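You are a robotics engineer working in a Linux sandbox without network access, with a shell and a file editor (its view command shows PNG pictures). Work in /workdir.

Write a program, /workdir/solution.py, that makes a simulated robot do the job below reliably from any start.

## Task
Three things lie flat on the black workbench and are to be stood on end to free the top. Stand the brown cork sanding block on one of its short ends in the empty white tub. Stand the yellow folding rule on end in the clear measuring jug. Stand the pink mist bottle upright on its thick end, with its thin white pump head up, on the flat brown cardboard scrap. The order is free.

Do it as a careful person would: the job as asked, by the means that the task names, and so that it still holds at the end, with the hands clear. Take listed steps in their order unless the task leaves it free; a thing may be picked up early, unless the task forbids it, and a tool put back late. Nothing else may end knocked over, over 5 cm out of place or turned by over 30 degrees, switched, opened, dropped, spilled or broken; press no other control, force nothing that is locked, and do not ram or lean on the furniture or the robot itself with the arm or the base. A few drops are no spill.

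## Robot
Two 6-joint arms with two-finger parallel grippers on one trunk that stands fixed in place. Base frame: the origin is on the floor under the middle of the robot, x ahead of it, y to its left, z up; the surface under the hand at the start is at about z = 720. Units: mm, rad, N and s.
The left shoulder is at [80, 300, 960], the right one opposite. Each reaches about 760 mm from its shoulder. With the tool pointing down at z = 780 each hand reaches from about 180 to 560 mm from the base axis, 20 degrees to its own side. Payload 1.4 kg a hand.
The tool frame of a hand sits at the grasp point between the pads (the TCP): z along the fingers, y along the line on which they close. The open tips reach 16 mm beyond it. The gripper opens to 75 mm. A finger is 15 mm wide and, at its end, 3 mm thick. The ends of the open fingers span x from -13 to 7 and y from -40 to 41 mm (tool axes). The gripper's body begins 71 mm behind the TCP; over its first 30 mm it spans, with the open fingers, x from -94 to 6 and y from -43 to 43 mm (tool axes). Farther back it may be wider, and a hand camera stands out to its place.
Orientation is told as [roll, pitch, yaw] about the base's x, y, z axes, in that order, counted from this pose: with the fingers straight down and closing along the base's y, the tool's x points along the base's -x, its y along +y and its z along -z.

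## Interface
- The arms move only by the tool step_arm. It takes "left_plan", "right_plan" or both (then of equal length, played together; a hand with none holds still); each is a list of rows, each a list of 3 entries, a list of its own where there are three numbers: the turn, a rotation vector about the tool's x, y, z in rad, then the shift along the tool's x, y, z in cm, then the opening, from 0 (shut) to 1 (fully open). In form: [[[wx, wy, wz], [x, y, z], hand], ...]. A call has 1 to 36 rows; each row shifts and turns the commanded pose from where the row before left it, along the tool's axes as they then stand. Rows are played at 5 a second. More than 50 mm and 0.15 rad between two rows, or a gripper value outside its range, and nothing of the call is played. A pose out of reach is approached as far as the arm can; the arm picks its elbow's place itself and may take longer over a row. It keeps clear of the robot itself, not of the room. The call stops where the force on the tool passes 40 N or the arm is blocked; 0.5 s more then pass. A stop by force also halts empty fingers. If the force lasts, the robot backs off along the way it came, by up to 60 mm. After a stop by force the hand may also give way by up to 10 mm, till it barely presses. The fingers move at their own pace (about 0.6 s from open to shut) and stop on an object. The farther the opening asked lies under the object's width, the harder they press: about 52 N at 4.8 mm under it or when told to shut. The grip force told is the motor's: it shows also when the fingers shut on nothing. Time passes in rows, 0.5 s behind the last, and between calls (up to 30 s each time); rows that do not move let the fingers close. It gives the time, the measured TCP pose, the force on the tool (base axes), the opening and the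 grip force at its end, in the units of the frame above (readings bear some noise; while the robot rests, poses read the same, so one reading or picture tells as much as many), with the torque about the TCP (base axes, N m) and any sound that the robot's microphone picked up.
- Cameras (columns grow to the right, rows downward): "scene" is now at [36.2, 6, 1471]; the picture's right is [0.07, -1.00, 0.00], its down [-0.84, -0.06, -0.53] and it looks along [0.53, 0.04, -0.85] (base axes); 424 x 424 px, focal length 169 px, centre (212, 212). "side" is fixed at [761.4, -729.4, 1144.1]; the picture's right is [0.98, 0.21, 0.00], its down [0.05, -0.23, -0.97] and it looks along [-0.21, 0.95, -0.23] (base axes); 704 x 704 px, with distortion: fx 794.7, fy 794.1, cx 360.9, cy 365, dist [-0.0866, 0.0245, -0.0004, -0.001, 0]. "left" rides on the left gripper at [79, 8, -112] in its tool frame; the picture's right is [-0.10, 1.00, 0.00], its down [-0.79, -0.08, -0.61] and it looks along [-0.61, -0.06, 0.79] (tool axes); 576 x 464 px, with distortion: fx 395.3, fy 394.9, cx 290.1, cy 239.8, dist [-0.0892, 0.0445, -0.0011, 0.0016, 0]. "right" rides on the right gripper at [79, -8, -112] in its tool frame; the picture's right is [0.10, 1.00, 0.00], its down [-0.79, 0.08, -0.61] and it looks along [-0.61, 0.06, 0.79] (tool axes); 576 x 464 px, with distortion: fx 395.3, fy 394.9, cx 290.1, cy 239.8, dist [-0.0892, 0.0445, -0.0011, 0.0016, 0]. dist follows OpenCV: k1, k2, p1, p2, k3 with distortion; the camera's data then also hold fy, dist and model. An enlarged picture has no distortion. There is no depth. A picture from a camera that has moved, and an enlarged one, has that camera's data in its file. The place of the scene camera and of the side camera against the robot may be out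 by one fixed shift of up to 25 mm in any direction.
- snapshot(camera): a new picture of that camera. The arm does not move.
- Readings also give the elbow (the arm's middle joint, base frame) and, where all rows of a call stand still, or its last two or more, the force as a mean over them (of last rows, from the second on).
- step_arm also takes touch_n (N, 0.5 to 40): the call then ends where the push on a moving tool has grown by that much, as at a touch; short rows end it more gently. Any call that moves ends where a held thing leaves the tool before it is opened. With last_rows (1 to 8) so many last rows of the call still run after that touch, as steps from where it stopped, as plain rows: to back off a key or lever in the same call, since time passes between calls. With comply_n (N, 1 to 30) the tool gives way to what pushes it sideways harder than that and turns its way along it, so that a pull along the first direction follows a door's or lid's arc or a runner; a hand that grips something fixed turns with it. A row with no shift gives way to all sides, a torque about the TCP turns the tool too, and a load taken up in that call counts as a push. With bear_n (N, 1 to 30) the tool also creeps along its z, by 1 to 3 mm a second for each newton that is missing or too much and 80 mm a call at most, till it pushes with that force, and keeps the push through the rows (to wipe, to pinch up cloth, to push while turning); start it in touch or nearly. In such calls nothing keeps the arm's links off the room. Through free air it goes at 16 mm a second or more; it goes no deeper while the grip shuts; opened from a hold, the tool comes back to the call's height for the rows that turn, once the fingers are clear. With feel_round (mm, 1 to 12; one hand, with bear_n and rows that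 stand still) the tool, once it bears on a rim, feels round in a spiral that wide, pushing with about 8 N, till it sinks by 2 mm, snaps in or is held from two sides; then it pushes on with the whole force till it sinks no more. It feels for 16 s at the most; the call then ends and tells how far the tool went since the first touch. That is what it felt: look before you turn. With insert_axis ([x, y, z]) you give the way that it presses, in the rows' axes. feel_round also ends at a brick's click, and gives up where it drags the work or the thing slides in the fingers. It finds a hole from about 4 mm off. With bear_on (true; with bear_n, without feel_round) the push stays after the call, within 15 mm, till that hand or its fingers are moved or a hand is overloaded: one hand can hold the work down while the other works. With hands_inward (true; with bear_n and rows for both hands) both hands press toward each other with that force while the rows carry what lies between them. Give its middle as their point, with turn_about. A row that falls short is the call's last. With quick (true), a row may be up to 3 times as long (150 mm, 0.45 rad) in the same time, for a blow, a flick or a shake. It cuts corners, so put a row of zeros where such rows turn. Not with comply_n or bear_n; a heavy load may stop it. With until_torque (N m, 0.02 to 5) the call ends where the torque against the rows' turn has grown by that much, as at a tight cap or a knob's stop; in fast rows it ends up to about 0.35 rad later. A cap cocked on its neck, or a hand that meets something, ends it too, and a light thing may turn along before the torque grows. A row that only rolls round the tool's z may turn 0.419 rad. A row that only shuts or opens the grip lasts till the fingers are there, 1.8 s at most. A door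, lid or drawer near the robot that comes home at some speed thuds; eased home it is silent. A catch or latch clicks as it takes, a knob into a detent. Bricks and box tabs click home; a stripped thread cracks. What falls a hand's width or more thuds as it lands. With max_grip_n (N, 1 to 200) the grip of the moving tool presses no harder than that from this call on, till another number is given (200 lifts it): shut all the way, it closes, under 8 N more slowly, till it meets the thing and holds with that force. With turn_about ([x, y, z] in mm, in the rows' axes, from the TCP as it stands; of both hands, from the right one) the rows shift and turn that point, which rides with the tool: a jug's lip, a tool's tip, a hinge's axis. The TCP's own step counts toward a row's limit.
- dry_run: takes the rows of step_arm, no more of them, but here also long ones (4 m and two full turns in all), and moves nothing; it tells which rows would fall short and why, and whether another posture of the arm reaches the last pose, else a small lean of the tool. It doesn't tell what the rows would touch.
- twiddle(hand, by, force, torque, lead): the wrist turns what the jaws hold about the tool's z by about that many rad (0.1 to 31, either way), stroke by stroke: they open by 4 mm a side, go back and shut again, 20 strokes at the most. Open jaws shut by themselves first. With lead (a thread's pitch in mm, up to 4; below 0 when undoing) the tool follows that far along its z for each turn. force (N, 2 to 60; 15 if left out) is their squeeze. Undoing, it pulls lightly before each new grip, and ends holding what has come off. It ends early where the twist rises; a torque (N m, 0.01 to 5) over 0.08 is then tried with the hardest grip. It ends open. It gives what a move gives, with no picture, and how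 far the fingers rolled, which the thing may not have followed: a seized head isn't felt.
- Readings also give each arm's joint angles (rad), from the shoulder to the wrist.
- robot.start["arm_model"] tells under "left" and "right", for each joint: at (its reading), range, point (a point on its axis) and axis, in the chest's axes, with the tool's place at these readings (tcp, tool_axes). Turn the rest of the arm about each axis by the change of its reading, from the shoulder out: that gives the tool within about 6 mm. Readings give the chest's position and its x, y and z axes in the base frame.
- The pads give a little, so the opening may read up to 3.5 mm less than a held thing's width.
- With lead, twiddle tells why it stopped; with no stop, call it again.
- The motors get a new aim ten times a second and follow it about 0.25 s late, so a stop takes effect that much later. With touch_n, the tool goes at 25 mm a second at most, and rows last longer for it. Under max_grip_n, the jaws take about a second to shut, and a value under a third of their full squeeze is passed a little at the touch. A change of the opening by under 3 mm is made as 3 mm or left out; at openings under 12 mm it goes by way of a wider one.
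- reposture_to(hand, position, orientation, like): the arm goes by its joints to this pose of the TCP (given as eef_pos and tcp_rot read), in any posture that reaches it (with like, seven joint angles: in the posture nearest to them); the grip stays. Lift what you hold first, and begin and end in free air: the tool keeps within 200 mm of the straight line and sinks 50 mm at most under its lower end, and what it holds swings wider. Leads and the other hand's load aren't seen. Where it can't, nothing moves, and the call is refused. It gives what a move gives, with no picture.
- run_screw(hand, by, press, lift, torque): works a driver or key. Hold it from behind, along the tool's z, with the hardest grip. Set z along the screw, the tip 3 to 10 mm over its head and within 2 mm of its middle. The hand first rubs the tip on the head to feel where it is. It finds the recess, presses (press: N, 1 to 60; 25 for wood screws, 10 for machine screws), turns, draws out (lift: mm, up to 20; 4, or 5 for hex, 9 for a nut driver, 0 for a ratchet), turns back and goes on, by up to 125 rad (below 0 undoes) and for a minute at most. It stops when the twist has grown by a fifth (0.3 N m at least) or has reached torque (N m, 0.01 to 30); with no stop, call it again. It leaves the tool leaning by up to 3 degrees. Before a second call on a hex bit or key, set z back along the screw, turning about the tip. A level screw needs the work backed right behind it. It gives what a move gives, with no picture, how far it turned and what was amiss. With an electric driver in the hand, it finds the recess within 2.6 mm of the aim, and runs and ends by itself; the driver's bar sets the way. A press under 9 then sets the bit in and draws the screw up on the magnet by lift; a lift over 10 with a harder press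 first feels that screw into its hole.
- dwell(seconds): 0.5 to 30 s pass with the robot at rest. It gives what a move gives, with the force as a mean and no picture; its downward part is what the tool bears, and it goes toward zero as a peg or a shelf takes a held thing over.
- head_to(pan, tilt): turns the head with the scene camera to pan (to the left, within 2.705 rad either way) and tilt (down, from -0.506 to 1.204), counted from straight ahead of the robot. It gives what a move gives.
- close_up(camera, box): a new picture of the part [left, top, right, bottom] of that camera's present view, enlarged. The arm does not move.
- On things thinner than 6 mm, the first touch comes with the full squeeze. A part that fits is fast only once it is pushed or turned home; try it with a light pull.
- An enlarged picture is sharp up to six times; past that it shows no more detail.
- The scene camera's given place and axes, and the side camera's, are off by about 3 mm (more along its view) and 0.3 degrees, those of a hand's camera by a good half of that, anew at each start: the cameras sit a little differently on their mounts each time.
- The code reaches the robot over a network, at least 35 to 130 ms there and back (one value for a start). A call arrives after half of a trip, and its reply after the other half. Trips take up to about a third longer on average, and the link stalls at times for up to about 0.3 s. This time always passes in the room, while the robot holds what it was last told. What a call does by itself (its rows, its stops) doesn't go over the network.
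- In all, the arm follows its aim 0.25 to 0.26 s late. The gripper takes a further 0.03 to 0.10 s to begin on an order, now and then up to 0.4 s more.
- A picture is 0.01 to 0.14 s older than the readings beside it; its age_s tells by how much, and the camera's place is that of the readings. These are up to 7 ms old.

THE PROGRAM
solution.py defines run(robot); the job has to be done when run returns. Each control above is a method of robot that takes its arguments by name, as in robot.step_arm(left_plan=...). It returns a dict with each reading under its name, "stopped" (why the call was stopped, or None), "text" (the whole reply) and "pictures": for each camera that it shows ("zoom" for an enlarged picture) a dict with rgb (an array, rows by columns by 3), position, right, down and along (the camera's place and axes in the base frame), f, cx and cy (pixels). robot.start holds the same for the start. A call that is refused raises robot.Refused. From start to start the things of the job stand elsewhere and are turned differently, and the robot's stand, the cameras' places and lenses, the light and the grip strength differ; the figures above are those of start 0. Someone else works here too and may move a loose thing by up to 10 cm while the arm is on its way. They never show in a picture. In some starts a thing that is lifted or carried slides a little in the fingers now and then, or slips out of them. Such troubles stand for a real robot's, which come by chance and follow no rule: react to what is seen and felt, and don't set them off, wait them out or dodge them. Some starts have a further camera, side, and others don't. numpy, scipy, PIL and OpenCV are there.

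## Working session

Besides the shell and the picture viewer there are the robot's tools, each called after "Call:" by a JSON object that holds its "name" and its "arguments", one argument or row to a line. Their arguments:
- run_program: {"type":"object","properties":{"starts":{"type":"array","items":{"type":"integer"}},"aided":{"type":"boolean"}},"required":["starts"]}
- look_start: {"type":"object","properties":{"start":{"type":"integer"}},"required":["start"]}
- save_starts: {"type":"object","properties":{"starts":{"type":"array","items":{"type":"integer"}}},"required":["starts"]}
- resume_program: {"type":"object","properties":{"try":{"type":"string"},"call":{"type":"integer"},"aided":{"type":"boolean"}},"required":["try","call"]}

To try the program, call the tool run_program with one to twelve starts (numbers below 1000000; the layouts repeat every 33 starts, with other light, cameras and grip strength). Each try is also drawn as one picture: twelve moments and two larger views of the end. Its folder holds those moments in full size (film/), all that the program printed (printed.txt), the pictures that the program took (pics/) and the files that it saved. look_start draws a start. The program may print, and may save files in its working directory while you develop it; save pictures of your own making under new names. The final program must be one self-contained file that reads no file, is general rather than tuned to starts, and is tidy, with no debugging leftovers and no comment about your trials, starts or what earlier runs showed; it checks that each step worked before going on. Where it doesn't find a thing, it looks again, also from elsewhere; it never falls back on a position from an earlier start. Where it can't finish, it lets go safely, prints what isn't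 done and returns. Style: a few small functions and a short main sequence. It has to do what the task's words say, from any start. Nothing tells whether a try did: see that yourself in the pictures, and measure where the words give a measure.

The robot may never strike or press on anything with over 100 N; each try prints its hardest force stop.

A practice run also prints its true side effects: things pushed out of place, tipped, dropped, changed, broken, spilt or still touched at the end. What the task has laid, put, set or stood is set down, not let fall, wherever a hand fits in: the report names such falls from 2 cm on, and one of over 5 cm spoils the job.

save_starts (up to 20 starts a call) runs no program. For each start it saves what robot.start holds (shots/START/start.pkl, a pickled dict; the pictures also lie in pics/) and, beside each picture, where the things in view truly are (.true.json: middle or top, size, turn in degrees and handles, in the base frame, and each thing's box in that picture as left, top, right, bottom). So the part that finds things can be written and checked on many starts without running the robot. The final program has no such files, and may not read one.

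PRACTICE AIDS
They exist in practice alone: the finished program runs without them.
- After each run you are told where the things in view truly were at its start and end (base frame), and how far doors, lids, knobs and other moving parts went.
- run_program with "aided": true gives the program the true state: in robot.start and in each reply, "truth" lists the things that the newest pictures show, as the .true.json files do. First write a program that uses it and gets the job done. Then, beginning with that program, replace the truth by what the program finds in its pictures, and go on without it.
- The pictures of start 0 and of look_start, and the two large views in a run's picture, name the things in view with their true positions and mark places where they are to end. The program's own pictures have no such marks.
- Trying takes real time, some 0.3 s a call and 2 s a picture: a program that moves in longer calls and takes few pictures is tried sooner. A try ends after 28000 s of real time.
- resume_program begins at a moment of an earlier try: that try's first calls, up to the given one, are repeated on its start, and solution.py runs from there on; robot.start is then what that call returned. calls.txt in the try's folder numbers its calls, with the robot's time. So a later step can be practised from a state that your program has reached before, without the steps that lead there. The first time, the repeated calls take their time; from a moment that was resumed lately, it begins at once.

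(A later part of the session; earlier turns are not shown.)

```bash
cd /workdir && cat src/c_belief.py src/d_room.py
```

```text
# ---------------------------------------------------------------- estimation

SCENE_ERROR = np.r_[12, 12, 12, rad([0.3, 0.3, 0.3])]
JOINT_ERROR = rad([0.4, 1.3, 1.8, 2.2, 2.2, 3.0])
JOINT_PLAY = rad([0.35, 0.6, 0.8, 0.9, 0.7, 0.6])  # the part of the joints' error that changes with the posture
LYING = np.r_[12, 12, 0.3, rad([0.1, 0.1, 8])]
STANDING = np.r_[20, 20, 1, rad([10, 10, 30])]
IN_HAND = np.r_[2.5, 0.7, 2.5, rad([0.7, 2, 0.7])]
ASKEW = np.r_[3, 2, 3, rad([5, 3, 3])]
SLIDING = np.r_[3, 0.1, 3, rad([0.1, 4, 0.1])]


class Belief:
    """One Gaussian over six numbers for each name."""

    def __init__(self, names):
        self.slots = {name: np.arange(6 * i, 6 * i + 6) for i, name in enumerate(names)}
        self.mean, self.cov = np.zeros(6 * len(names)), np.eye(6 * len(names))

    def __getitem__(self, name):
        return self.mean[self.slots[name]]

    def forget(self, name, spread, keep=0.0):
        slot = self.slots[name]
        self.mean[slot] *= keep
        self.cov[slot] *= keep
        self.cov[:, slot] *= keep
        self.cov[slot, slot] += (1 - keep ** 2) * spread ** 2

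    def loosen(self, name, spread):
        self.cov[self.slots[name], self.slots[name]] += spread ** 2

    def prior(self, names):
        index = np.concatenate([self.slots[name] for name in names])
        return index, self.mean[index], self.cov[np.ix_(index, index)]

    def adopt(self, names, mean, cov):
        """Take over a better estimate for some names; the others follow as far as they are correlated."""
        index, old_mean, old_cov = self.prior(names)
        gain = np.linalg.solve(old_cov, self.cov[index]).T
        self.mean = self.mean + gain @ (mean - old_mean)
        cov = self.cov + gain @ (cov - old_cov) @ gain.T
        self.cov = (cov + cov.T) / 2


def refine(misses, start, mean, cov, noise, tolerance):
    """Robust least squares with a Gaussian prior; gives the estimate and its covariance."""
    information, probes = np.linalg.inv(cov), np.sqrt(np.diag(cov)) * 1e-3
    estimate = start
    for _ in range(2):
        miss = misses(estimate)
        slope = np.stack([(misses(estimate + step) - miss) / step.sum() for step in np.diag(probes)], 1)
        slope, miss = np.nan_to_num(slope), np.nan_to_num(miss, nan=1e3)
        step = np.zeros_like(estimate)
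        for _ in range(4):
            weighted = slope.T / (1 + ((miss + slope @ step) / tolerance) ** 2) / noise ** 2
            total = weighted @ slope + information
            step = -np.linalg.solve(total, weighted @ miss + information @ (estimate - mean))
        estimate = estimate + step
    return estimate, np.linalg.inv(total)


class Model:
    """What is known about the cameras, the arms and the things."""

    def __init__(self):
        self.belief = Belief(['scene', *SIDE, *(hand + ' play' for hand in SIDE), *NAMES])
        self.belief.forget('scene', SCENE_ERROR)
        for hand in SIDE:
            self.belief.forget(hand, JOINT_ERROR)
            self.belief.forget(hand + ' play', JOINT_PLAY)
        self.things, self.joints, self.clutter = {}, {}, None

    def offset(self, hand, state=None):
        """True joint values minus the readings."""
        state = state or self.belief
        return state[hand] + state[hand + ' play']

    def tool(self, hand, state=None):
        return tool_pose(hand, self.joints[hand] + self.offset(hand, state))

    def pose(self, name, state=None):
        thing = self.things[name]
        anchor = self.tool(thing.holder, state) if thing.holder else thing.anchor
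        return anchor @ nudge((state or self.belief)[name]) @ thing.rest

    def camera(self, view, state=None):
        if view.camera == 'scene':
            return view.pose @ nudge((state or self.belief)['scene'])
        joints = view.joints[view.camera]
        mount = np.linalg.solve(tool_pose(view.camera, joints), view.pose)
        return tool_pose(view.camera, joints + self.offset(view.camera, state)) @ mount

    def put(self, thing, anchor, rest, spread, holder=None):
        thing.anchor, thing.rest, thing.holder, thing.standing = anchor, rest, holder, spread is STANDING
        self.things[thing.name] = thing
        self.belief.forget(thing.name, spread)

    def take_up(self, name, hand, width, spread):
        """Let a thing go along with a hand; unless it is wedged askew, the pads have squared it up."""
        in_hand = np.linalg.solve(self.tool(hand), self.pose(name))
        if width < self.things[name].size[Y] + 1:
            in_hand = nudge([0, 0, 0, *np.cross(in_hand[:3, Y] * np.sign(in_hand[Y, Y]), [0, 1, 0])]) @ in_hand
            in_hand[Y, 3] = 0
        self.put(self.things[name], None, in_hand, spread, hand)

    def hold(self, name):
        """The pose of the tool in the axes of the thing that it holds."""
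        return np.linalg.solve(self.pose(name), self.tool(self.things[name].holder))

    def lay(self, thing, x, y, yaw):
        self.put(thing, shift(x, y, BENCH), turn(Z, yaw) @ shift(z=thing.size[Z] / 2), LYING)

    def hidden(self, view, ignore=()):
        """Mask of the pixels that show the robot or a known thing."""
        parts = []
        for hand in SIDE:
            own = arm_parts(hand, view.joints[hand] + self.offset(hand), view.openings[hand])
            parts += own[:4] if hand == view.camera else own
        for name, thing in self.things.items():
            if name not in ignore:
                parts.append(carried(self.pose(name), np.c_[thing.corners, np.zeros(len(thing.corners))]))
                parts += [carried(self.pose(name), EXTRAS[name])] if name in EXTRAS else []
        return view.cover(self.camera(view), parts, 5 if view.camera == 'scene' else 2)

    def fit(self, view, name, seen_at=None, ignore=(), above=0.0, reaches=(12, 8, 5, 3)):
        """Fit a thing's outline to a picture, and learn from the fit if it is good."""
        self.quality = self.surprise = 0
        thing, tint = self.things[name], view.tint(name)
        hidden = self.hidden(view, (name, *ignore))
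        hands = {view.camera, thing.holder} & set(SIDE)
        names = [name, *hands, *(hand + ' play' for hand in hands)] + ['scene'] * (view.camera == 'scene')
        _, mean, cov = self.belief.prior(names)
        mean, cov = np.r_[mean, 0], np.pad(cov, (0, 1)) + np.diag(np.r_[0 * mean, 0.5])  # last: the edges' bias

        def state(values):
            return dict(zip(names, values[:-1].reshape(-1, 6)))

        def pixels(values, points):
            return view.project(self.camera(view, state(values)), apply(self.pose(name, state(values)), points))

        values = mean
        if seen_at is not None:
            wanted = view.project(self.camera(view), apply(seen_at, thing.corners))
            values, _ = refine(lambda v: (pixels(v, thing.corners) - wanted).ravel(), mean, mean, cov, 5, 100)
        for reach in reaches:
            corners = pixels(values, thing.corners)
            if not np.isfinite(corners).all():
                return False
            points, normals = outline_samples(thing.corners, corners, 5)
            at, count = pixels(values, points), len(points)
            shown = (sample(hidden, at) == 0) & (sample(hidden, at + 4 * normals) == 0)
            shown &= apply(self.pose(name, state(values)), points)[:, Z] > above
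            if shown.sum() < max(12, min((0.15 if thing.holder else 0.25) * count, 45)):
                return False
            found = find_edges(view, tint, at[shown], normals[shown], reach)
            good = np.isfinite(found)
            points, normals = points[shown][good], normals[shown][good]
            edges = at[shown][good] + found[good, None] * normals

            def misses(v):
                return ((pixels(v, points) - edges) * normals).sum(1) + v[-1]

            if good.sum() < 8:
                return False
            values, spread = refine(misses, values, mean, cov, np.sqrt(good.sum() / 15), reach / 3)
        self.quality = (np.abs(misses(values)) < 1.8).sum() / shown.sum()
        self.surprise = (values - mean) @ np.linalg.solve(cov, values - mean)
        if self.quality < 0.6 or self.surprise > 30:
            return False
        self.belief.adopt(names, values[:-1], spread[:-1, :-1])
        return True

    def adopt(self, view, thing, place):
        """Take a thing to lie at this (x, y, yaw), if its outline there fits the picture."""
        before = copy.deepcopy((self.things, self.belief))
        self.lay(thing, *place)
        if not self.fit(view, thing.name):
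            self.things, self.belief = before
            return False
        if thing.name in EXTRAS:
            self.face(view, thing.name)
        return True

    def track(self, view, name, doubt=12):
        """Look for a lying thing where it should be and around there; tells 'seen', 'moved' or None."""
        thing, pose = self.things[name], self.pose(name)
        camera, hidden = self.camera(view), self.hidden(view, [name] if view.camera == 'scene' else NAMES)
        x, y, yaw = *pose[:2, 3], heading(pose)
        here, there = (search(view, camera, hidden, thing, (x - reach, x + reach, y - reach, y + reach), yaws)
                       for reach, yaws in ((doubt, yaw + rad([-6, -3, 0, 3, 6])), (130, None)))
        if there[0] > max(0.72, here[0] + 0.1) and self.adopt(view, thing, there[1:]):
            return 'moved'
        seen_at = shift(*here[1:3], pose[Z, 3]) @ turn(Z, yaw if name in VESSELS else here[3])
        return 'seen' if here[0] > 0.4 and self.fit(view, name, seen_at) or self.fit(view, name) else None

    def face(self, view, name):
        """Turn the bottle or the jug in the model so that its head or handle lies where the picture shows it."""
        thing, pose, camera = self.things[name], self.pose(name), self.camera(view)
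        yaws = rad([0, 180] if name == 'bottle' else np.arange(0, 360, 4))
        light = np.log(cv2.GaussianBlur(view.rgb[..., 1], (0, 0), 1.2) + 15)
        spine = view.project(camera, apply(pose @ turn(Z, yaws), EXTRAS[name][:, :3]))
        across = np.diff(spine, axis=1)[..., ::-1] * [1, -1]
        across *= 16 * view.picture['f'] / np.linalg.norm(pose[:3, 3] - camera[:3, 3]) / np.linalg.norm(across, axis=-1)[..., None]
        middle, left, right = (sample(light, np.linspace(spine[:, :-1], spine[:, 1:], 4) + side * across) for side in (0, 1, -1))
        contrast = np.nan_to_num(middle - np.maximum(left, right))
        thing.rest = thing.rest @ turn(Z, yaws[np.clip(contrast, -0.2, 0.3).sum((0, 2)).argmax()])


# ---------------------------------------------------------------- free space

MAP_X, MAP_Y, MAP_STEP = (150, 950), (-700, 800), 5
LOW_CLUTTER = BENCH + 55
STAND_EDGE, STAND_TOP = 165.0, 900.0


def map_clutter(model, views):
    """Maps of the distance to low and to tall clutter: all that is bright or coloured and no known thing."""
    x, y, z = np.meshgrid(np.arange(*MAP_X, MAP_STEP), np.arange(*MAP_Y, MAP_STEP), BENCH + np.arange(15, 216, 10),
                          indexing='ij')
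    filled = np.full(x.shape, np.nan)
    for view in views:
        stuff = ((view.rgb.max(-1) > 115) | (np.ptp(view.rgb, axis=-1) > 28)).astype(np.float32)
        hidden = model.hidden(view) > 0
        stuff = cv2.morphologyEx(np.where(hidden, 0, stuff), cv2.MORPH_OPEN, np.ones((4, 4)))
        stuff = cv2.morphologyEx(stuff, cv2.MORPH_CLOSE, np.ones((5, 5)))
        stuff[hidden] = np.nan
        filled = np.fmax(filled, sample(stuff, view.project(model.camera(view), np.stack([x, y, z], -1))))
    low = filled[..., 0] > 0.5
    columns = low & ~(filled < 0.5).any(-1) & ((filled > 0.5).sum(-1) >= 18)
    count, patches = cv2.connectedComponents(low.astype(np.uint8))
    tall = (np.bincount(patches[columns], minlength=count) >= 4)[patches]
    return [distance_transform_edt(~cells) * MAP_STEP for cells in (low, tall)]


def clearance(model, balls, skip=()):
    """The least gap between each group of balls and the robot's stand, the clutter and the things."""
    points = balls[..., :3]
    cell = (points[..., :2] - [MAP_X[0], MAP_Y[0]]) / MAP_STEP
    row, column = np.moveaxis(np.clip(cell.round().astype(int), 0, np.array(model.clutter[0].shape) - 1), -1, 0)
    gap = np.minimum(np.hypot(model.clutter[0][row, column], np.maximum(points[..., Z] - LOW_CLUTTER, 0)),
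                     model.clutter[1][row, column])
    gap = np.minimum(gap, np.hypot(np.maximum(points[..., X] - STAND_EDGE, 0), np.maximum(points[..., Z] - STAND_TOP, 0)))
    for name in set(model.things) - set(skip):
        thing, pose = model.things[name], model.pose(name)
        near = np.abs(points - pose[:3, 3]).max(-1) < thing.size.max() / 2 + 90
        gap[near] = np.minimum(gap[near], thing.distance((points[near] - pose[:3, 3]) @ pose[:3, :3]))
    return (gap - balls[..., 3]).min(-1)


def height_above_bench(balls):
    return (balls[..., Z] - balls[..., 3]).min(-1) - BENCH


# ---------------------------------------------------------------- planning

COMFORT = rad([10, 10, 35, 12, 25, 12])  # the distance from the joints' limits that counts as ample
PAD = 12.0  # from the TCP to the spot near the tips by which grasps are laid out
BACK_OFF = 45.0
RAISE = rad([0, 8, 0, 0, 0, 0])
DETOUR = 1.2  # the cost of laying a thing down on the way
INSETS = {'block': (20, 16, 12), 'rule': (36, 28, 20), 'bottle': (36, 27, 18)}  # of a grasp from the top end
Plan = namedtuple('Plan', 'cost hand hold direct')


def strain(margin, least, ample):
    """Nothing for an ample margin, 1 for the least one, and infinite below that."""
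    return np.where(margin < least, np.inf, np.clip((ample - margin) / (ample - least), 0, None) ** 2)


def opening_for(thing):
    return min(FULL_OPENING, thing.size[Y] + 30)


def arm_cost(model, hand, name, joints):
    """The cost of each run of postures at a thing, by nearness to the joints' limits and to obstacles."""
    readings = joints - model.offset(hand)
    cost = strain(np.minimum(readings - LOWEST, HIGHEST - readings), 0, COMFORT).max(-2).sum(-1)
    able = np.isfinite(cost)
    parts = arm_parts(hand, joints[able], opening_for(model.things[name]))
    fingers, body = np.concatenate(parts[:2], -2), np.concatenate(parts[2:], -2)
    body_gap = np.minimum(clearance(model, body, [name]), height_above_bench(body))
    cost[able] += strain(clearance(model, fingers, [name]).min(-1), 1, 12) + strain(body_gap.min(-1), 4, 30)
    return cost


def grasps(thing, direct):
    """Tool poses in a thing's axes and their costs.  Direct grasps are near the top end; the others may lean."""
    length, width, height = thing.size
    if direct:
        flip, pitch, inset = product([0] if thing.name == 'bottle' else [0, np.pi], rad(np.arange(-10, 51, 5)),
                                     INSETS[thing.name])
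        along, roll = inset - length / 2, 0 * flip
        cost = 0.75 * (inset / max(inset) - 1) ** 2 + 0.2 * ((pitch - rad(15)) / rad(30)) ** 2
    else:
        flip, pitch, along, roll = product([0, np.pi], rad(np.arange(-50, 51, 5)),
                                           np.linspace(-1, 1, 5) * (length / 2 - 22), rad(np.arange(-25, 26, 5)))
        cost = 0.3 * (along / 100) ** 2 + 0.3 * (pitch / rad(45)) ** 2 + (roll / rad(24)) ** 2
    aim = turn(X, roll) @ turn(Y, -pitch) @ turn(X, np.pi) @ shift(z=-PAD)
    opening = opening_for(thing)
    drop = -BENCH - height_above_bench(carried(aim, np.vstack(finger_balls(opening))))
    level = np.maximum(drop + 5 - height / 2, height / 2 - 24)
    bite = height / 2 - level + drop - np.abs(np.sin(roll)) * (opening + width) / 2  # of the upper finger
    holds = turn(Z, flip) @ shift(along, 0, level) @ aim
    camera = carried(holds, HAND_CAMERA)
    return holds, cost + strain(bite, 5, 16) + strain((thing.distance(camera[..., :3]) - camera[..., 3]).min(-1), 5, 20)


def pick_cost(model, hand, name, tools):
    joints = solve_arm(hand, np.stack([tools, shift(z=25) @ tools, tools @ shift(z=-BACK_OFF)], -3))
    return arm_cost(model, hand, name, np.concatenate([joints, joints[..., -1:, :] + RAISE], -2))


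def withdrawn(tool):
    return shift(z=22) @ tool @ shift(z=-BACK_OFF)


def ways_to_stand(model, hand, name, holds):
    """For each hold, runs of tool poses from above the goal down to it, and their costs."""
    thing, goal = model.things[name], JOBS[name]
    centre = model.pose(goal)[:2, 3]
    nearer, lean, drop = {'block': ([0, 5], [0], [0, 5, 10]), 'rule': ([0, 8, 16, 24], [0, 8, 16], [0]),
                          'bottle': ([0, 8], [0], [0])}[name]
    swing, nearer, lean, drop = (v[:, None] for v in product(rad(np.arange(-50, 51, 10)), nearer, rad(lean), drop))
    share = np.linspace(1, 0, 5)
    rise = drop + share * (model.things[goal].size[Z] + 18 - drop)
    feet = (shift(*centre, FLOOR) @ turn(Z, np.arctan2(*(centre - shoulder(hand)[:2])[::-1])) @ shift(-nearer, 0, rise)
            @ turn(Z, swing) @ turn(Y, -lean * share))
    upright = shift(z=thing.size[X] / 2) @ turn(Y, np.sign(holds[:, X, X]) * np.pi / 2)
    upright = turn(Z, -np.arctan2((upright @ holds)[:, Y, Z], (upright @ holds)[:, X, Z])) @ upright
    poses = feet @ upright[:, None, None]
    tools = poses @ holds[:, None, None]
    cost = arm_cost(model, hand, name, solve_arm(hand, np.concatenate([tools, withdrawn(tools[:, :, -1:])], 2)))
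    able = np.isfinite(cost)
    cost[able] += strain(clearance(model, carried(poses[able], thing.balls()), [name, 'cardboard']).min(-1), 3, 16)
    return tools, cost + (0.1 * (swing / rad(40)) ** 2 + 0.01 * nearer + 0.7 * lean + 0.04 * drop)[:, 0]


def handy_spots(model, name, direct_grasps):
    """Free places to lay a thing, each with the cost of standing it up from there."""
    thing = model.things[name]
    x, y, yaw = product(np.arange(300, 561, 40), np.arange(-200, 441, 40), rad(np.arange(0, 360, 15)))
    spots = shift(x, y, BENCH + thing.size[Z] / 2) @ turn(Z, yaw)
    balls = carried(spots, thing.balls())
    crowding = strain(np.minimum(clearance(model, balls, [name]), balls[..., X].min(-1) - 230), 12, 40)
    spots, crowding = spots[np.isfinite(crowding)], crowding[np.isfinite(crowding)]
    onward = np.full(len(spots), 20.0)
    for cost, hand, hold, _ in sorted(direct_grasps, key=lambda plan: plan.cost)[:24:2]:
        onward = np.minimum(onward, cost + pick_cost(model, hand, name, spots @ hold))
    return spots, crowding + onward


def ways_to_lay(model, hand, name, holds, spots):
    """For each hold, runs of tool poses from above a free place down to it, and their costs."""
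    places, cost = spots
    best = np.argsort(cost + 1e-4 * np.linalg.norm(places[:, :3, 3] - model.pose(name)[:3, 3], axis=1))[:250]
    tools = places[best] @ holds[:, None]
    return shift(z=np.array([30.0, 15.0, 0.0])) @ tools[:, :, None], cost[best] + pick_cost(model, hand, name, tools)


def direct_grasps(model, name):
    """Plans for all the grasps from which the thing can be stood at its goal, costed without the pick."""
    holds, cost = grasps(model.things[name], True)
    return [Plan(total, hand, hold, True) for hand in SIDE
            for total, hold in zip(cost + ways_to_stand(model, hand, name, holds)[1].min(1), holds) if total < np.inf]


def plan_pick(model, name):
    """The best way to pick a thing up: to stand it at once, or else to lay it somewhere handier."""
    pose, direct = model.pose(name), direct_grasps(model, name)
    if not direct:
        raise Setback(f'there is no room to reach the {JOBS[name]}')
    plans = [plan._replace(cost=plan.cost + pick_cost(model, plan.hand, name, pose @ plan.hold[None])[0])
             for plan in direct]
    if min(plan.cost for plan in plans) > min(plan.cost for plan in direct) + DETOUR:
        spots = handy_spots(model, name, direct)
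        holds, awkward = grasps(model.things[name], False)
        for hand in SIDE:
            cost = awkward + pick_cost(model, hand, name, pose @ holds)
            best = np.argsort(cost)[:20]
            total = DETOUR + cost[best] + ways_to_lay(model, hand, name, holds[best], spots)[1].min(1, initial=np.inf)
            plans.append(Plan(total.min(), hand, holds[best[total.argmin()]], False))
    plan = min(plans, key=lambda plan: plan.cost)
    if plan.cost == np.inf:
        raise Setback(f'no hand can get at the {name}')
    return plan


def route(model, hand, end, opening):
    """Joint values that lead to the end clear of everything, by way of another posture if need be."""
    start = model.joints[hand] + model.offset(hand)
    held = [name for name, thing in model.things.items() if thing.holder == hand]

    def gaps(joints):
        balls = arm_parts(hand, joints, opening)
        for name in held:
            in_hand = np.linalg.solve(model.tool(hand), model.pose(name))
            balls.append(carried(tool_pose(hand, joints) @ in_hand, model.things[name].balls()))
        balls = np.concatenate(balls, -2)
        return np.minimum(clearance(model, balls, held), height_above_bench(balls))

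    random = np.random.default_rng(0)
    vias = start + (end - start) * random.uniform(0, 1, (400, 1))
    vias += (random.normal(size=(400, 6)) * rad([12, 12, 15, 20, 10, 15]) + 2 * RAISE) * random.uniform(0, 1.6, (400, 1))
    vias = np.vstack([(start + end) / 2, np.clip(vias, LOWEST + COMFORT / 2, HIGHEST - COMFORT / 2)])
    paths = np.concatenate([np.linspace(start, vias, 14, axis=1), np.linspace(vias, end, 14, axis=1)], 1)
    gap = gaps(paths)
    from_ends = [np.abs(paths - joints).max(-1) for joints in (start, end)]
    wanted = np.minimum(np.minimum(gap[0, 0] + 120 * from_ends[0], gap[0, -1] + 120 * from_ends[1]), 50)
    cost = (np.maximum(wanted - gap, 0).max(1) / 10) ** 2 + np.linalg.norm(np.diff(paths, axis=1), axis=-1).sum(1)
    best = cost.argmin()
    if gap[best].min() < min(4, gap[0, 0] - 2, gap[0, -1] - 2):
        raise Setback(f'the {hand} arm has no free way')
    return [vias[best], end] if best else [end]
```

```bash
cd /workdir && cat src/e_cell.py src/f_steps.py debug.py; cat vv.py
```

```text
# ---------------------------------------------------------------- the robot

READY = rad([0, 95, 95, 70, 0, 0])
PARKED = rad([50, 102, 103, 70, 0, 0])
LOOKOUTS = rad([[-30, 85, 85, 80, 0, 0], [-25, 74, 85, 70, 10, 50]])
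STRIPS = ((-330, 200), (130, 620))  # the spans in y of the two pictures that cover the bench
WORK_AREA = (230, 900, -420, 620)


def mirrored(hand, joints):
    """A posture of the left arm, for either arm."""
    return joints * [SIDE[hand], 1, 1, 1, SIDE[hand], SIDE[hand]]


def paced(hand, path, stride):
    """Joint values for each row along a path, with a soft start and end."""
    path = np.vstack([path[0], *(np.linspace(a, b, 9)[1:] for a, b in zip(path, path[1:]))])
    tools = tool_pose(hand, path)
    steps = np.array([difference(a, b) for a, b in zip(tools, tools[1:])])
    way = np.r_[0, np.cumsum(np.maximum(np.linalg.norm(steps[:, :3], axis=1), 330 * np.linalg.norm(steps[:, 3:], axis=1)))]
    count = int(way[-1] / stride) + (4 if way[-1] > 8 else 1)
    speed = np.minimum(np.minimum(np.arange(count), np.arange(count)[::-1]) + 1, 3.5)
    return np.stack([np.interp(np.cumsum(speed) / speed.sum() * way[-1], way, column) for column in path.T], -1)


class Cell:
    """The robot, and the model kept in step with it."""

    def __init__(self, robot):
        self.robot, self.model, self.widths, self.gains = robot, Model(), {}, {}
        self.overview = robot.start['pictures']['scene']
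        self.note(robot.start)
        self.aims = dict(self.model.joints)  # the joint values last commanded
        self.lags = {hand: np.zeros(6) for hand in SIDE}  # how far friction keeps the joints behind them
        self.openings = {hand: FULL_OPENING for hand in SIDE}

    def note(self, reply):
        for hand in SIDE:
            tool = shift(*reply[hand + '_eef_pos'])
            tool[:3, :3] = Rotation.from_euler('xyz', reply[hand + '_tcp_rot']).as_matrix() * [-1, 1, -1]
            joints = solve_arm(hand, tool)
            travel = np.linalg.norm(joints - self.model.joints.get(hand, joints))
            self.model.belief.forget(hand + ' play', JOINT_PLAY, keep=np.exp(-travel / 2))
            self.model.joints[hand], self.widths[hand] = joints, reply[hand + '_width']
        return reply

    def play(self, hand, steps):
        rows = [[step[3:].tolist(), (step[:3] / 10).tolist(), self.openings[hand] / FULL_OPENING] for step in steps]
        for first in range(0, len(rows), 36):
            stopped = self.note(self.robot.step_arm(**{hand + '_plan': rows[first:first + 36]}))['stopped']
            if stopped:
                self.aims[hand], self.lags[hand] = self.model.joints[hand], np.zeros(6)
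                raise Setback(f'the {hand} arm was stopped: {stopped}')

    def grip(self, hand, opening):
        if opening != self.openings[hand]:
            self.openings[hand] = opening
            self.play(hand, np.zeros((2, 6)))

    def follow(self, hand, path, stride=34, touching=False):
        """Move through these true joint values, leading each joint by its friction."""
        start = self.model.joints[hand]
        targets = paced(hand, [start, *(np.array(path) - self.model.offset(hand))], stride)
        aims = [self.aims[hand]]
        for target, change in zip(targets, np.diff(targets, axis=0, prepend=[start])):
            self.lags[hand] = np.clip(self.lags[hand] + 5 * change, -FRICTION, FRICTION)
            aims.append(target + self.lags[hand])
        tools = tool_pose(hand, np.array(aims))
        self.play(hand, [difference(a, b) for a, b in zip(tools, tools[1:])])
        self.aims[hand] = aims[-1] if touching else self.model.joints[hand] + self.lags[hand]

    def glide(self, hand, tools, stride=14, touching=False):
        self.follow(hand, solve_arm(hand, np.array(tools)), stride, touching)

    def travel(self, hand, end):
        for joints in route(self.model, hand, end, self.widths[hand]):
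            self.follow(hand, [joints], 34 if self.openings[hand] else 28)

    def park(self, hand):
        end = mirrored(hand, PARKED)
        if np.abs(self.model.joints[hand] + self.model.offset(hand) - end).max() > 0.15:
            self.travel(hand, end)

    def view(self, camera, points=None):
        """A new picture from a hand, or an enlarged one of these points from the head."""
        if camera == 'scene':
            overview = View(camera, self.overview, 1, {}, {})
            pixels = overview.project(self.model.camera(overview), np.array(points, float))
            half = np.clip(np.ptp(pixels, axis=0).max() / 2, 36, min(overview.shape) / 2)
            middle = np.clip((pixels.min(0) + pixels.max(0)) / 2, half, np.array(overview.shape[::-1]) - half)
            box = [int(round(value)) for value in (*(middle - half), *(middle + half))]
            picture = self.robot.close_up(camera=camera, box=box)['pictures']['zoom']
        else:
            picture = self.robot.snapshot(camera=camera)['pictures'][camera]
        if camera not in self.gains:
            self.gains[camera] = colour_gains(camera, picture['rgb'])
        return View(camera, picture, self.gains[camera], dict(self.model.joints), dict(self.widths))

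    def bench_views(self):
        return [self.view('scene', [(x, y, z) for x, z in ((260, BENCH), (880, BENCH + 160)) for y in strip])
                for strip in STRIPS]


# ---------------------------------------------------------------- looking

def lying_things(model):
    return [name for name, thing in model.things.items() if not (thing.holder or thing.standing)]


def track_all(model, views):
    """Follow up the things on the bench; tells for each 'seen', 'moved' or None."""
    news = {}
    for name in lying_things(model):
        centre = model.pose(name)[None, :3, 3]
        for view in sorted(views, key=lambda view: np.abs(view.project(model.camera(view), centre) - view.shape[0] / 2).max()):
            news[name] = news.get(name) or model.track(view, name)
    return news


def find(model, views, name):
    """Search the whole bench for a thing, which may lie on either of its long sides."""
    shapes = [Thing(name), Thing(name, rolled=True)][:2 if name in ('block', 'rule') else 1]
    finds = [(search(view, model.camera(view), model.hidden(view, [name]), thing, WORK_AREA), view, thing)
             for view in views for thing in shapes]
    finds.sort(key=lambda found: found[0][0] + 0.03 * (found[2] is shapes[0]), reverse=True)
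    return any(model.adopt(view, thing, place) for (score, *place), view, thing in finds if score > 0.7)


def survey(cell):
    """With the arms out of the way, find all the things and map the clutter."""
    model = cell.model
    for hand in SIDE:
        cell.park(hand)
    views = cell.bench_views()
    news = track_all(model, views)
    for name in NAMES:
        if not news.get(name) and not (name in model.things and model.things[name].standing):
            if not find(model, views, name):
                model.things.pop(name, None)
    for name in JOBS:
        if name in model.things and model.things[name].standing:
            model.fit(cell.view('scene', apply(model.pose(name), 1.5 * model.things[name].corners)), name, ignore=[JOBS[name]], above=BENCH + 75 * (name == 'block'))
    model.clutter = map_clutter(model, views)


def calibrate(cell, hand):
    """Learn an arm's joint offsets from what its camera sees of the things."""
    model, doubt = cell.model, 45
    for posture in LOOKOUTS:
        cell.travel(hand, mirrored(hand, posture))
        news, view = track_all(model, cell.bench_views()), cell.view(hand)
        for name in sorted(filter(news.get, news), key=lambda name: np.linalg.norm(model.pose(name)[:3, 3] - view.pose[:3, 3])):
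            if model.track(view, name, doubt) == 'seen':
                doubt = 20
    cell.park(hand)


def is_held(cell, hand, name):
    return cell.openings[hand] == 0 and -6 < cell.widths[hand] - cell.model.things[name].size[Y] < 14


def look_at_load(cell, hand, name):
    """Make sure that the thing is still held, and see how it sits in the fingers."""
    model = cell.model
    if not is_held(cell, hand, name):
        raise Setback(f'the {name} is not in the fingers')
    model.belief.loosen(name, SLIDING)
    return model.fit(cell.view(hand), name, reaches=(24, 14, 8, 5, 3))


# ---------------------------------------------------------------- handling

def approach(cell, name):
    """Bring a hand above the thing, starting over whenever something has been moved meanwhile."""
    model = cell.model
    for _ in range(4):
        plan = plan_pick(model, name)
        for hand in set(SIDE) - {plan.hand}:
            cell.park(hand)
        cell.grip(plan.hand, opening_for(model.things[name]))
        cell.travel(plan.hand, solve_arm(plan.hand, model.pose(name) @ plan.hold @ shift(z=-BACK_OFF)) + RAISE)
        news = [*track_all(model, cell.bench_views()).values(), model.track(cell.view(plan.hand), name)]
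        if 'moved' not in news and pick_cost(model, plan.hand, name, model.pose(name) @ plan.hold[None])[0] < np.inf:
            return plan
    raise Setback(f'the hand found no place above the {name}')


def pick(cell, name, plan):
    model, hand = cell.model, plan.hand
    for backs in ([BACK_OFF], [BACK_OFF - 5, BACK_OFF / 2, 0]):
        cell.glide(hand, model.pose(name) @ plan.hold @ shift(z=-np.array(backs)))
        if model.track(cell.view(hand), name) != 'seen':
            raise Setback(f'the {name} is not under the hand')
    if np.linalg.norm(difference(model.tool(hand), model.pose(name) @ plan.hold)[:3]) > 2:
        cell.glide(hand, [model.pose(name) @ plan.hold])
    cell.grip(hand, 0)
    model.take_up(name, hand, cell.widths[hand], IN_HAND if plan.direct else ASKEW)
    lifted = solve_arm(hand, shift(z=25) @ model.tool(hand))
    cell.follow(hand, [lifted, lifted + RAISE / 2], 14)
    look_at_load(cell, hand, name)


def carry(cell, hand, name, ways):
    """Bring the held thing above its place; gives the tool poses that lead down from there."""
    model = cell.model
    for attempt in range(5):
        (tools,), (cost,) = ways(model.hold(name)[None])
        away = np.abs(solve_arm(hand, tools[:, 0]) - solve_arm(hand, model.tool(hand))).max(1)
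        best = (cost + (3 * np.minimum(away, 0.2) if attempt else 0)).argmin()
        if cost[best] == np.inf:
            break
        if attempt and np.linalg.norm(difference(model.tool(hand), tools[best, 0]) * [1, 1, 1, 200, 200, 200]) < 18:
            return tools[best]
        cell.travel(hand, solve_arm(hand, tools[best, 0]))
        views = cell.bench_views()
        track_all(model, views)
        look_at_load(cell, hand, name)
        model.fit(cell.view('scene', apply(model.pose(name), 1.5 * model.things[name].corners)), name)
    raise Setback(f'there is no way to set the {name} down')


def set_down(cell, hand, name, way):
    """Go down until the thing stops the soft arm, ease off, and let go."""
    model = cell.model
    cell.glide(hand, [*way[:-1], shift(z=min(10, way[-2, Z, 3] - way[-1, Z, 3])) @ way[-1]], 18)
    for depth in (6, 14, 22):
        cell.glide(hand, [shift(z=-depth) @ way[-1]], 6, touching=True)
        if model.tool(hand)[Z, 3] > way[-1, Z, 3] - depth + 3:
            break
    cell.follow(hand, [model.joints[hand] + model.offset(hand)], touching=True)
    pose = model.pose(name)
    cell.grip(hand, opening_for(model.things[name]))
    return pose


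def stand(cell, hand, name):
    model, thing = cell.model, cell.model.things[name]
    way = carry(cell, hand, name, lambda holds: ways_to_stand(model, hand, name, holds))
    pose = set_down(cell, hand, name, way)
    foot = pose[:3, 3] - pose[:3, X] * np.sign(pose[Z, X]) * thing.size[X] / 2
    model.put(thing, shift(*foot[:2], FLOOR), shift(*-foot) @ pose, STANDING)
    cell.glide(hand, [withdrawn(model.tool(hand))], 10)


def lay(cell, hand, name):
    model, thing = cell.model, cell.model.things[name]
    spots = handy_spots(model, name, direct_grasps(model, name))
    way = carry(cell, hand, name, lambda holds: ways_to_lay(model, hand, name, holds, spots))
    pose = set_down(cell, hand, name, way)
    model.lay(thing, *pose[:2, 3], heading(pose))
    back = solve_arm(hand, model.tool(hand) @ shift(z=np.array([-20, -BACK_OFF])))
    cell.follow(hand, [*back, back[-1] + RAISE], 18)


def recover(cell, hand):
    """After a setback: back away, and put down whatever the hand still holds."""
    model = cell.model
    for name in [name for name, thing in model.things.items() if thing.holder == hand]:
        if is_held(cell, hand, name):
            cell.glide(hand, [shift(z=30) @ model.tool(hand)])
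            return lay(cell, hand, name)
        del model.things[name]
    if model.tool(hand)[Z, 3] < BENCH + 160:
        cell.grip(hand, max(cell.openings[hand], 30))
        cell.follow(hand, [solve_arm(hand, model.tool(hand) @ shift(z=-25)) + RAISE * k for k in (0, 1)], 18)
    cell.grip(hand, FULL_OPENING)


def advance(cell, name):
    """Pick the thing up and either stand it at its goal or lay it somewhere handier."""
    try:
        plan = approach(cell, name)
        pick(cell, name, plan)
        (stand if plan.direct else lay)(cell, plan.hand, name)
    except Setback as setback:
        print(f'{name}: {setback}')
        for hand in SIDE:
            recover(cell, hand)


def is_done(model, name):
    return name in model.things and model.things[name].standing


def run(robot):
    cell = Cell(robot)
    for hand in SIDE:
        cell.follow(hand, [READY, mirrored(hand, PARKED)])
    survey(cell)
    for hand in SIDE:
        calibrate(cell, hand)
    tries = dict.fromkeys(JOBS, 0)
    while True:
        survey(cell)
        open_jobs = [name for name in JOBS if not is_done(cell.model, name) and tries[name] < 6]
        if not open_jobs:
            break
        name = min(open_jobs, key=lambda name: tries[name] // 3)
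        tries[name] += 1
        advance(cell, name)


# ======== development only
import pickle, time, traceback, sys
np.set_printoptions(suppress=True, linewidth=200, precision=1)
TN = {'block':'sanding block','tub':'small tub','rule':'folding rule','jug':'measuring jug','bottle':'mist bottle','cardboard':'cardboard scrap'}
D = {'truth': {}, 'n': 0, 'pics': 0, 'views': [], 'moves': []}
LOG = open('log.txt', 'w')
def log(*a): print('[%d p%d]' % (D['n'], D['pics']), *a, file=LOG, flush=True)
def wrap(owner, fname, after=None, before=None):
    f = owner[fname] if isinstance(owner, dict) else getattr(owner, fname)
    def g(*a, **k):
        if before: before(*a, **k)
        r = f(*a, **k)
        if after: after(r, *a, **k)
        return r
    if isinstance(owner, dict): owner[fname] = g
    else: setattr(owner, fname, g)
def terr(m, n):
    t = D['truth'].get(TN[n])
    if not t or n not in m.things: return ''
    P = m.pose(n); c = P[:3, 3] + {'jug': 15, 'bottle': -2}.get(n, 0) * P[:3, 0]
    return 'err %s tilt %s/%.0f' % (c - t['centre'], t.get('tilt'), np.degrees(np.arcsin(min(1, abs(P[2, 0])))))
def _note(reply, *a, **k):
    D['n'] += 1; self = D['cell']
    if 'left_force' in reply: D['reply'] = reply
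    if reply.get('pictures'): D['pics'] += 1
    for t in reply.get('truth') or []:
        old = D['truth'].get(t['name'])
        if old and np.abs(np.array(old['centre']) - t['centre']).max() > 4 and not any(TN[n] == t['name'] and th.holder for n, th in self.model.things.items()) and t['name'] not in ('pump head', 'mist button', 'lid', 'wood chip'):
            log('TRUTH', t['name'], old['centre'], '->', t['centre'], t.get('yaw'), t.get('tilt'))
        D['truth'][t['name']] = t
    txt = reply.get('text', '')
    for line in txt.split('\n'):
        if 'sound' in line or 'heard' in line: log('SOUND', line)
wrap(Cell, '__init__', lambda r, self, robot: D.update(cell=self))
class Spy:
    def __init__(self, robot): self.robot = robot
    def __getattr__(self, name):
        f = getattr(self.robot, name)
        if name in ('start', 'Refused'): return f
        def g(**k):
            r = f(**k); _note(r)
            if name == 'step_arm':
                c = D['cell']; m = c.model
                held = {n: (copy.deepcopy(t.rest), m.belief[n].copy()) for n, t in m.things.items() if t.holder}
                D['moves'].append((k, {a: b for a, b in r.items() if a not in ('pictures', 'truth')}, {h: m.offset(h).copy() for h in SIDE}, held, {t['name']: t for t in r.get('truth') or [] if t['name'] in TN.values()}))
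                if r['stopped']: log('STOPPED', r['stopped'])
            return r
        return g
def _view(v, self, *a, **k):
    D['views'].append((D['n'], v.camera, v.picture, dict(v.joints), dict(v.openings), copy.deepcopy(self.model.things), copy.deepcopy(self.model.belief), dict(self.gains), dict(D['truth'])))
wrap(Cell, 'view', _view)
def _fit(r, self, view, name, *a, **k):
    if self.things[name].holder or self.things[name].standing or (not r and self.quality): log('fit', view.camera, name, r, 'q%.2f s%.0f' % (self.quality, self.surprise), terr(self, name), self.belief[name] * [1, 1, 1, 57, 57, 57] if self.things[name].holder else '')
wrap(Model, 'fit', _fit)
def _track(r, self, view, name, *a, **k):
    if r == 'moved' or (view.camera != 'scene' and not a): log('track', view.camera, name, r, 'q%.2f s%.0f' % (self.quality, self.surprise), terr(self, name))
wrap(Model, 'track', _track)
def _plan(p, m, n):
    H = p.hold; log('PLAN', n, p.hand, 'direct' if p.direct else 'fetch', 'a%d b%d u%d c%.2f' % (round(np.degrees(np.arcsin(H[0, 2] * np.sign(H[0, 0])))), round(np.degrees(np.arcsin(H[2, 1]))), H[0, 3], p.cost), m.pose(n)[:2, 3])
wrap(globals(), 'plan_pick', _plan)
def _glide(r, self, hand, tools, *a, **k):
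    e = self.model.tool(hand)[:3, 3] - tools[-1][:3, 3]
    if VERBOSE or k.get('touching'): log('glide', hand, 'miss', e, 'F', D['reply'][hand + '_force'], 'w', self.widths[hand])
wrap(Cell, 'glide', _glide)
wrap(globals(), 'find', lambda r, m, v, n: log('find', n, r, terr(m, n)) if (not r or D['pics'] > 4) else None)
wrap(globals(), 'calibrate', lambda r, c, h: log('calib', h, np.degrees(c.model.belief[h]), np.degrees(np.sqrt(np.diag(c.model.belief.prior([h])[2]))), terr(c.model, 'block')))
wrap(Model, 'take_up', lambda r, self, n, h, w, s: log('grip', n, 'width', w))
wrap(globals(), 'carry', lambda w, c, h, n, ways: log('carry end', w[-1][:3, 3], 'q', np.degrees(solve_arm(h, w[-1])).round(), 'fix', w[0][:3, 3] - c.model.tool(h)[:3, 3]))
wrap(Setback, '__init__', lambda r, self, msg: log('SETBACK', msg))
VERBOSE = True
_run = run
def run(robot):
    try: _run(Spy(robot))
    except Exception: traceback.print_exc(file=sys.stdout)
    log('END', {n: (t['centre'], t.get('tilt')) for n, t in D['truth'].items() if n in TN.values()})
    pickle.dump(({a: b for a, b in robot.start.items() if a != 'pictures'}, D['moves']), open('moves.pkl', 'wb'))
    pickle.dump([v[:5] + ({n: t.__dict__ for n, t in v[5].items()}, v[6].__dict__) + v[7:] for v in D['views']], open('views.pkl', 'wb'))
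# usage: python vv.py run pic-numbers... : draws the model's prior on those pictures
import sys,glob,pickle
from t_find import *
def load(run):
    return pickle.load(open(glob.glob(f'runs/{run}*/views.pkl')[0],'rb'))
def state(rec):
    n,cam,pic,J,O,things,bel,gains,T=rec; m=Model(); m.joints=dict(J); m.belief.__dict__.update(copy.deepcopy(bel))
    for k,d in things.items():
        t=Thing(k); t.__dict__.update(copy.deepcopy(d)); m.things[k]=t
    return m,View(cam,pic,gains[cam],J,O),T
def sheet(ims,cols=3,size=(480,400)):
    out=[]
    for im in ims:
        k=min(size[0]/im.shape[1],size[1]/im.shape[0]); im=cv2.resize(im,None,fx=k,fy=k,interpolation=cv2.INTER_AREA)
        out.append(np.pad(im,((0,size[1]-im.shape[0]),(0,size[0]-im.shape[1]),(0,0))))
    cols=min(cols,len(out))
    while len(out)%cols: out.append(0*out[0])
    cv2.imwrite('m.png',np.vstack([np.hstack(out[k:k+cols]) for k in range(0,len(out),cols)])[:,:,::-1])
if __name__=='__main__':
    ims=[]
    for a in sys.argv[1:]:
        if '_' in a: V=load(a); continue
        m,v,T=state(V[int(a)-1]); im=draw(m,v); h=m.hidden(v,NAMES)
        cv2.drawContours(im,cv2.findContours(h.astype(np.uint8),cv2.RETR_LIST,cv2.CHAIN_APPROX_SIMPLE)[0],-1,(255,0,0),1)
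        cv2.putText(im,a,(5,20),0,0.7,(255,255,255),2); ims.append(im)
    sheet(ims)
```

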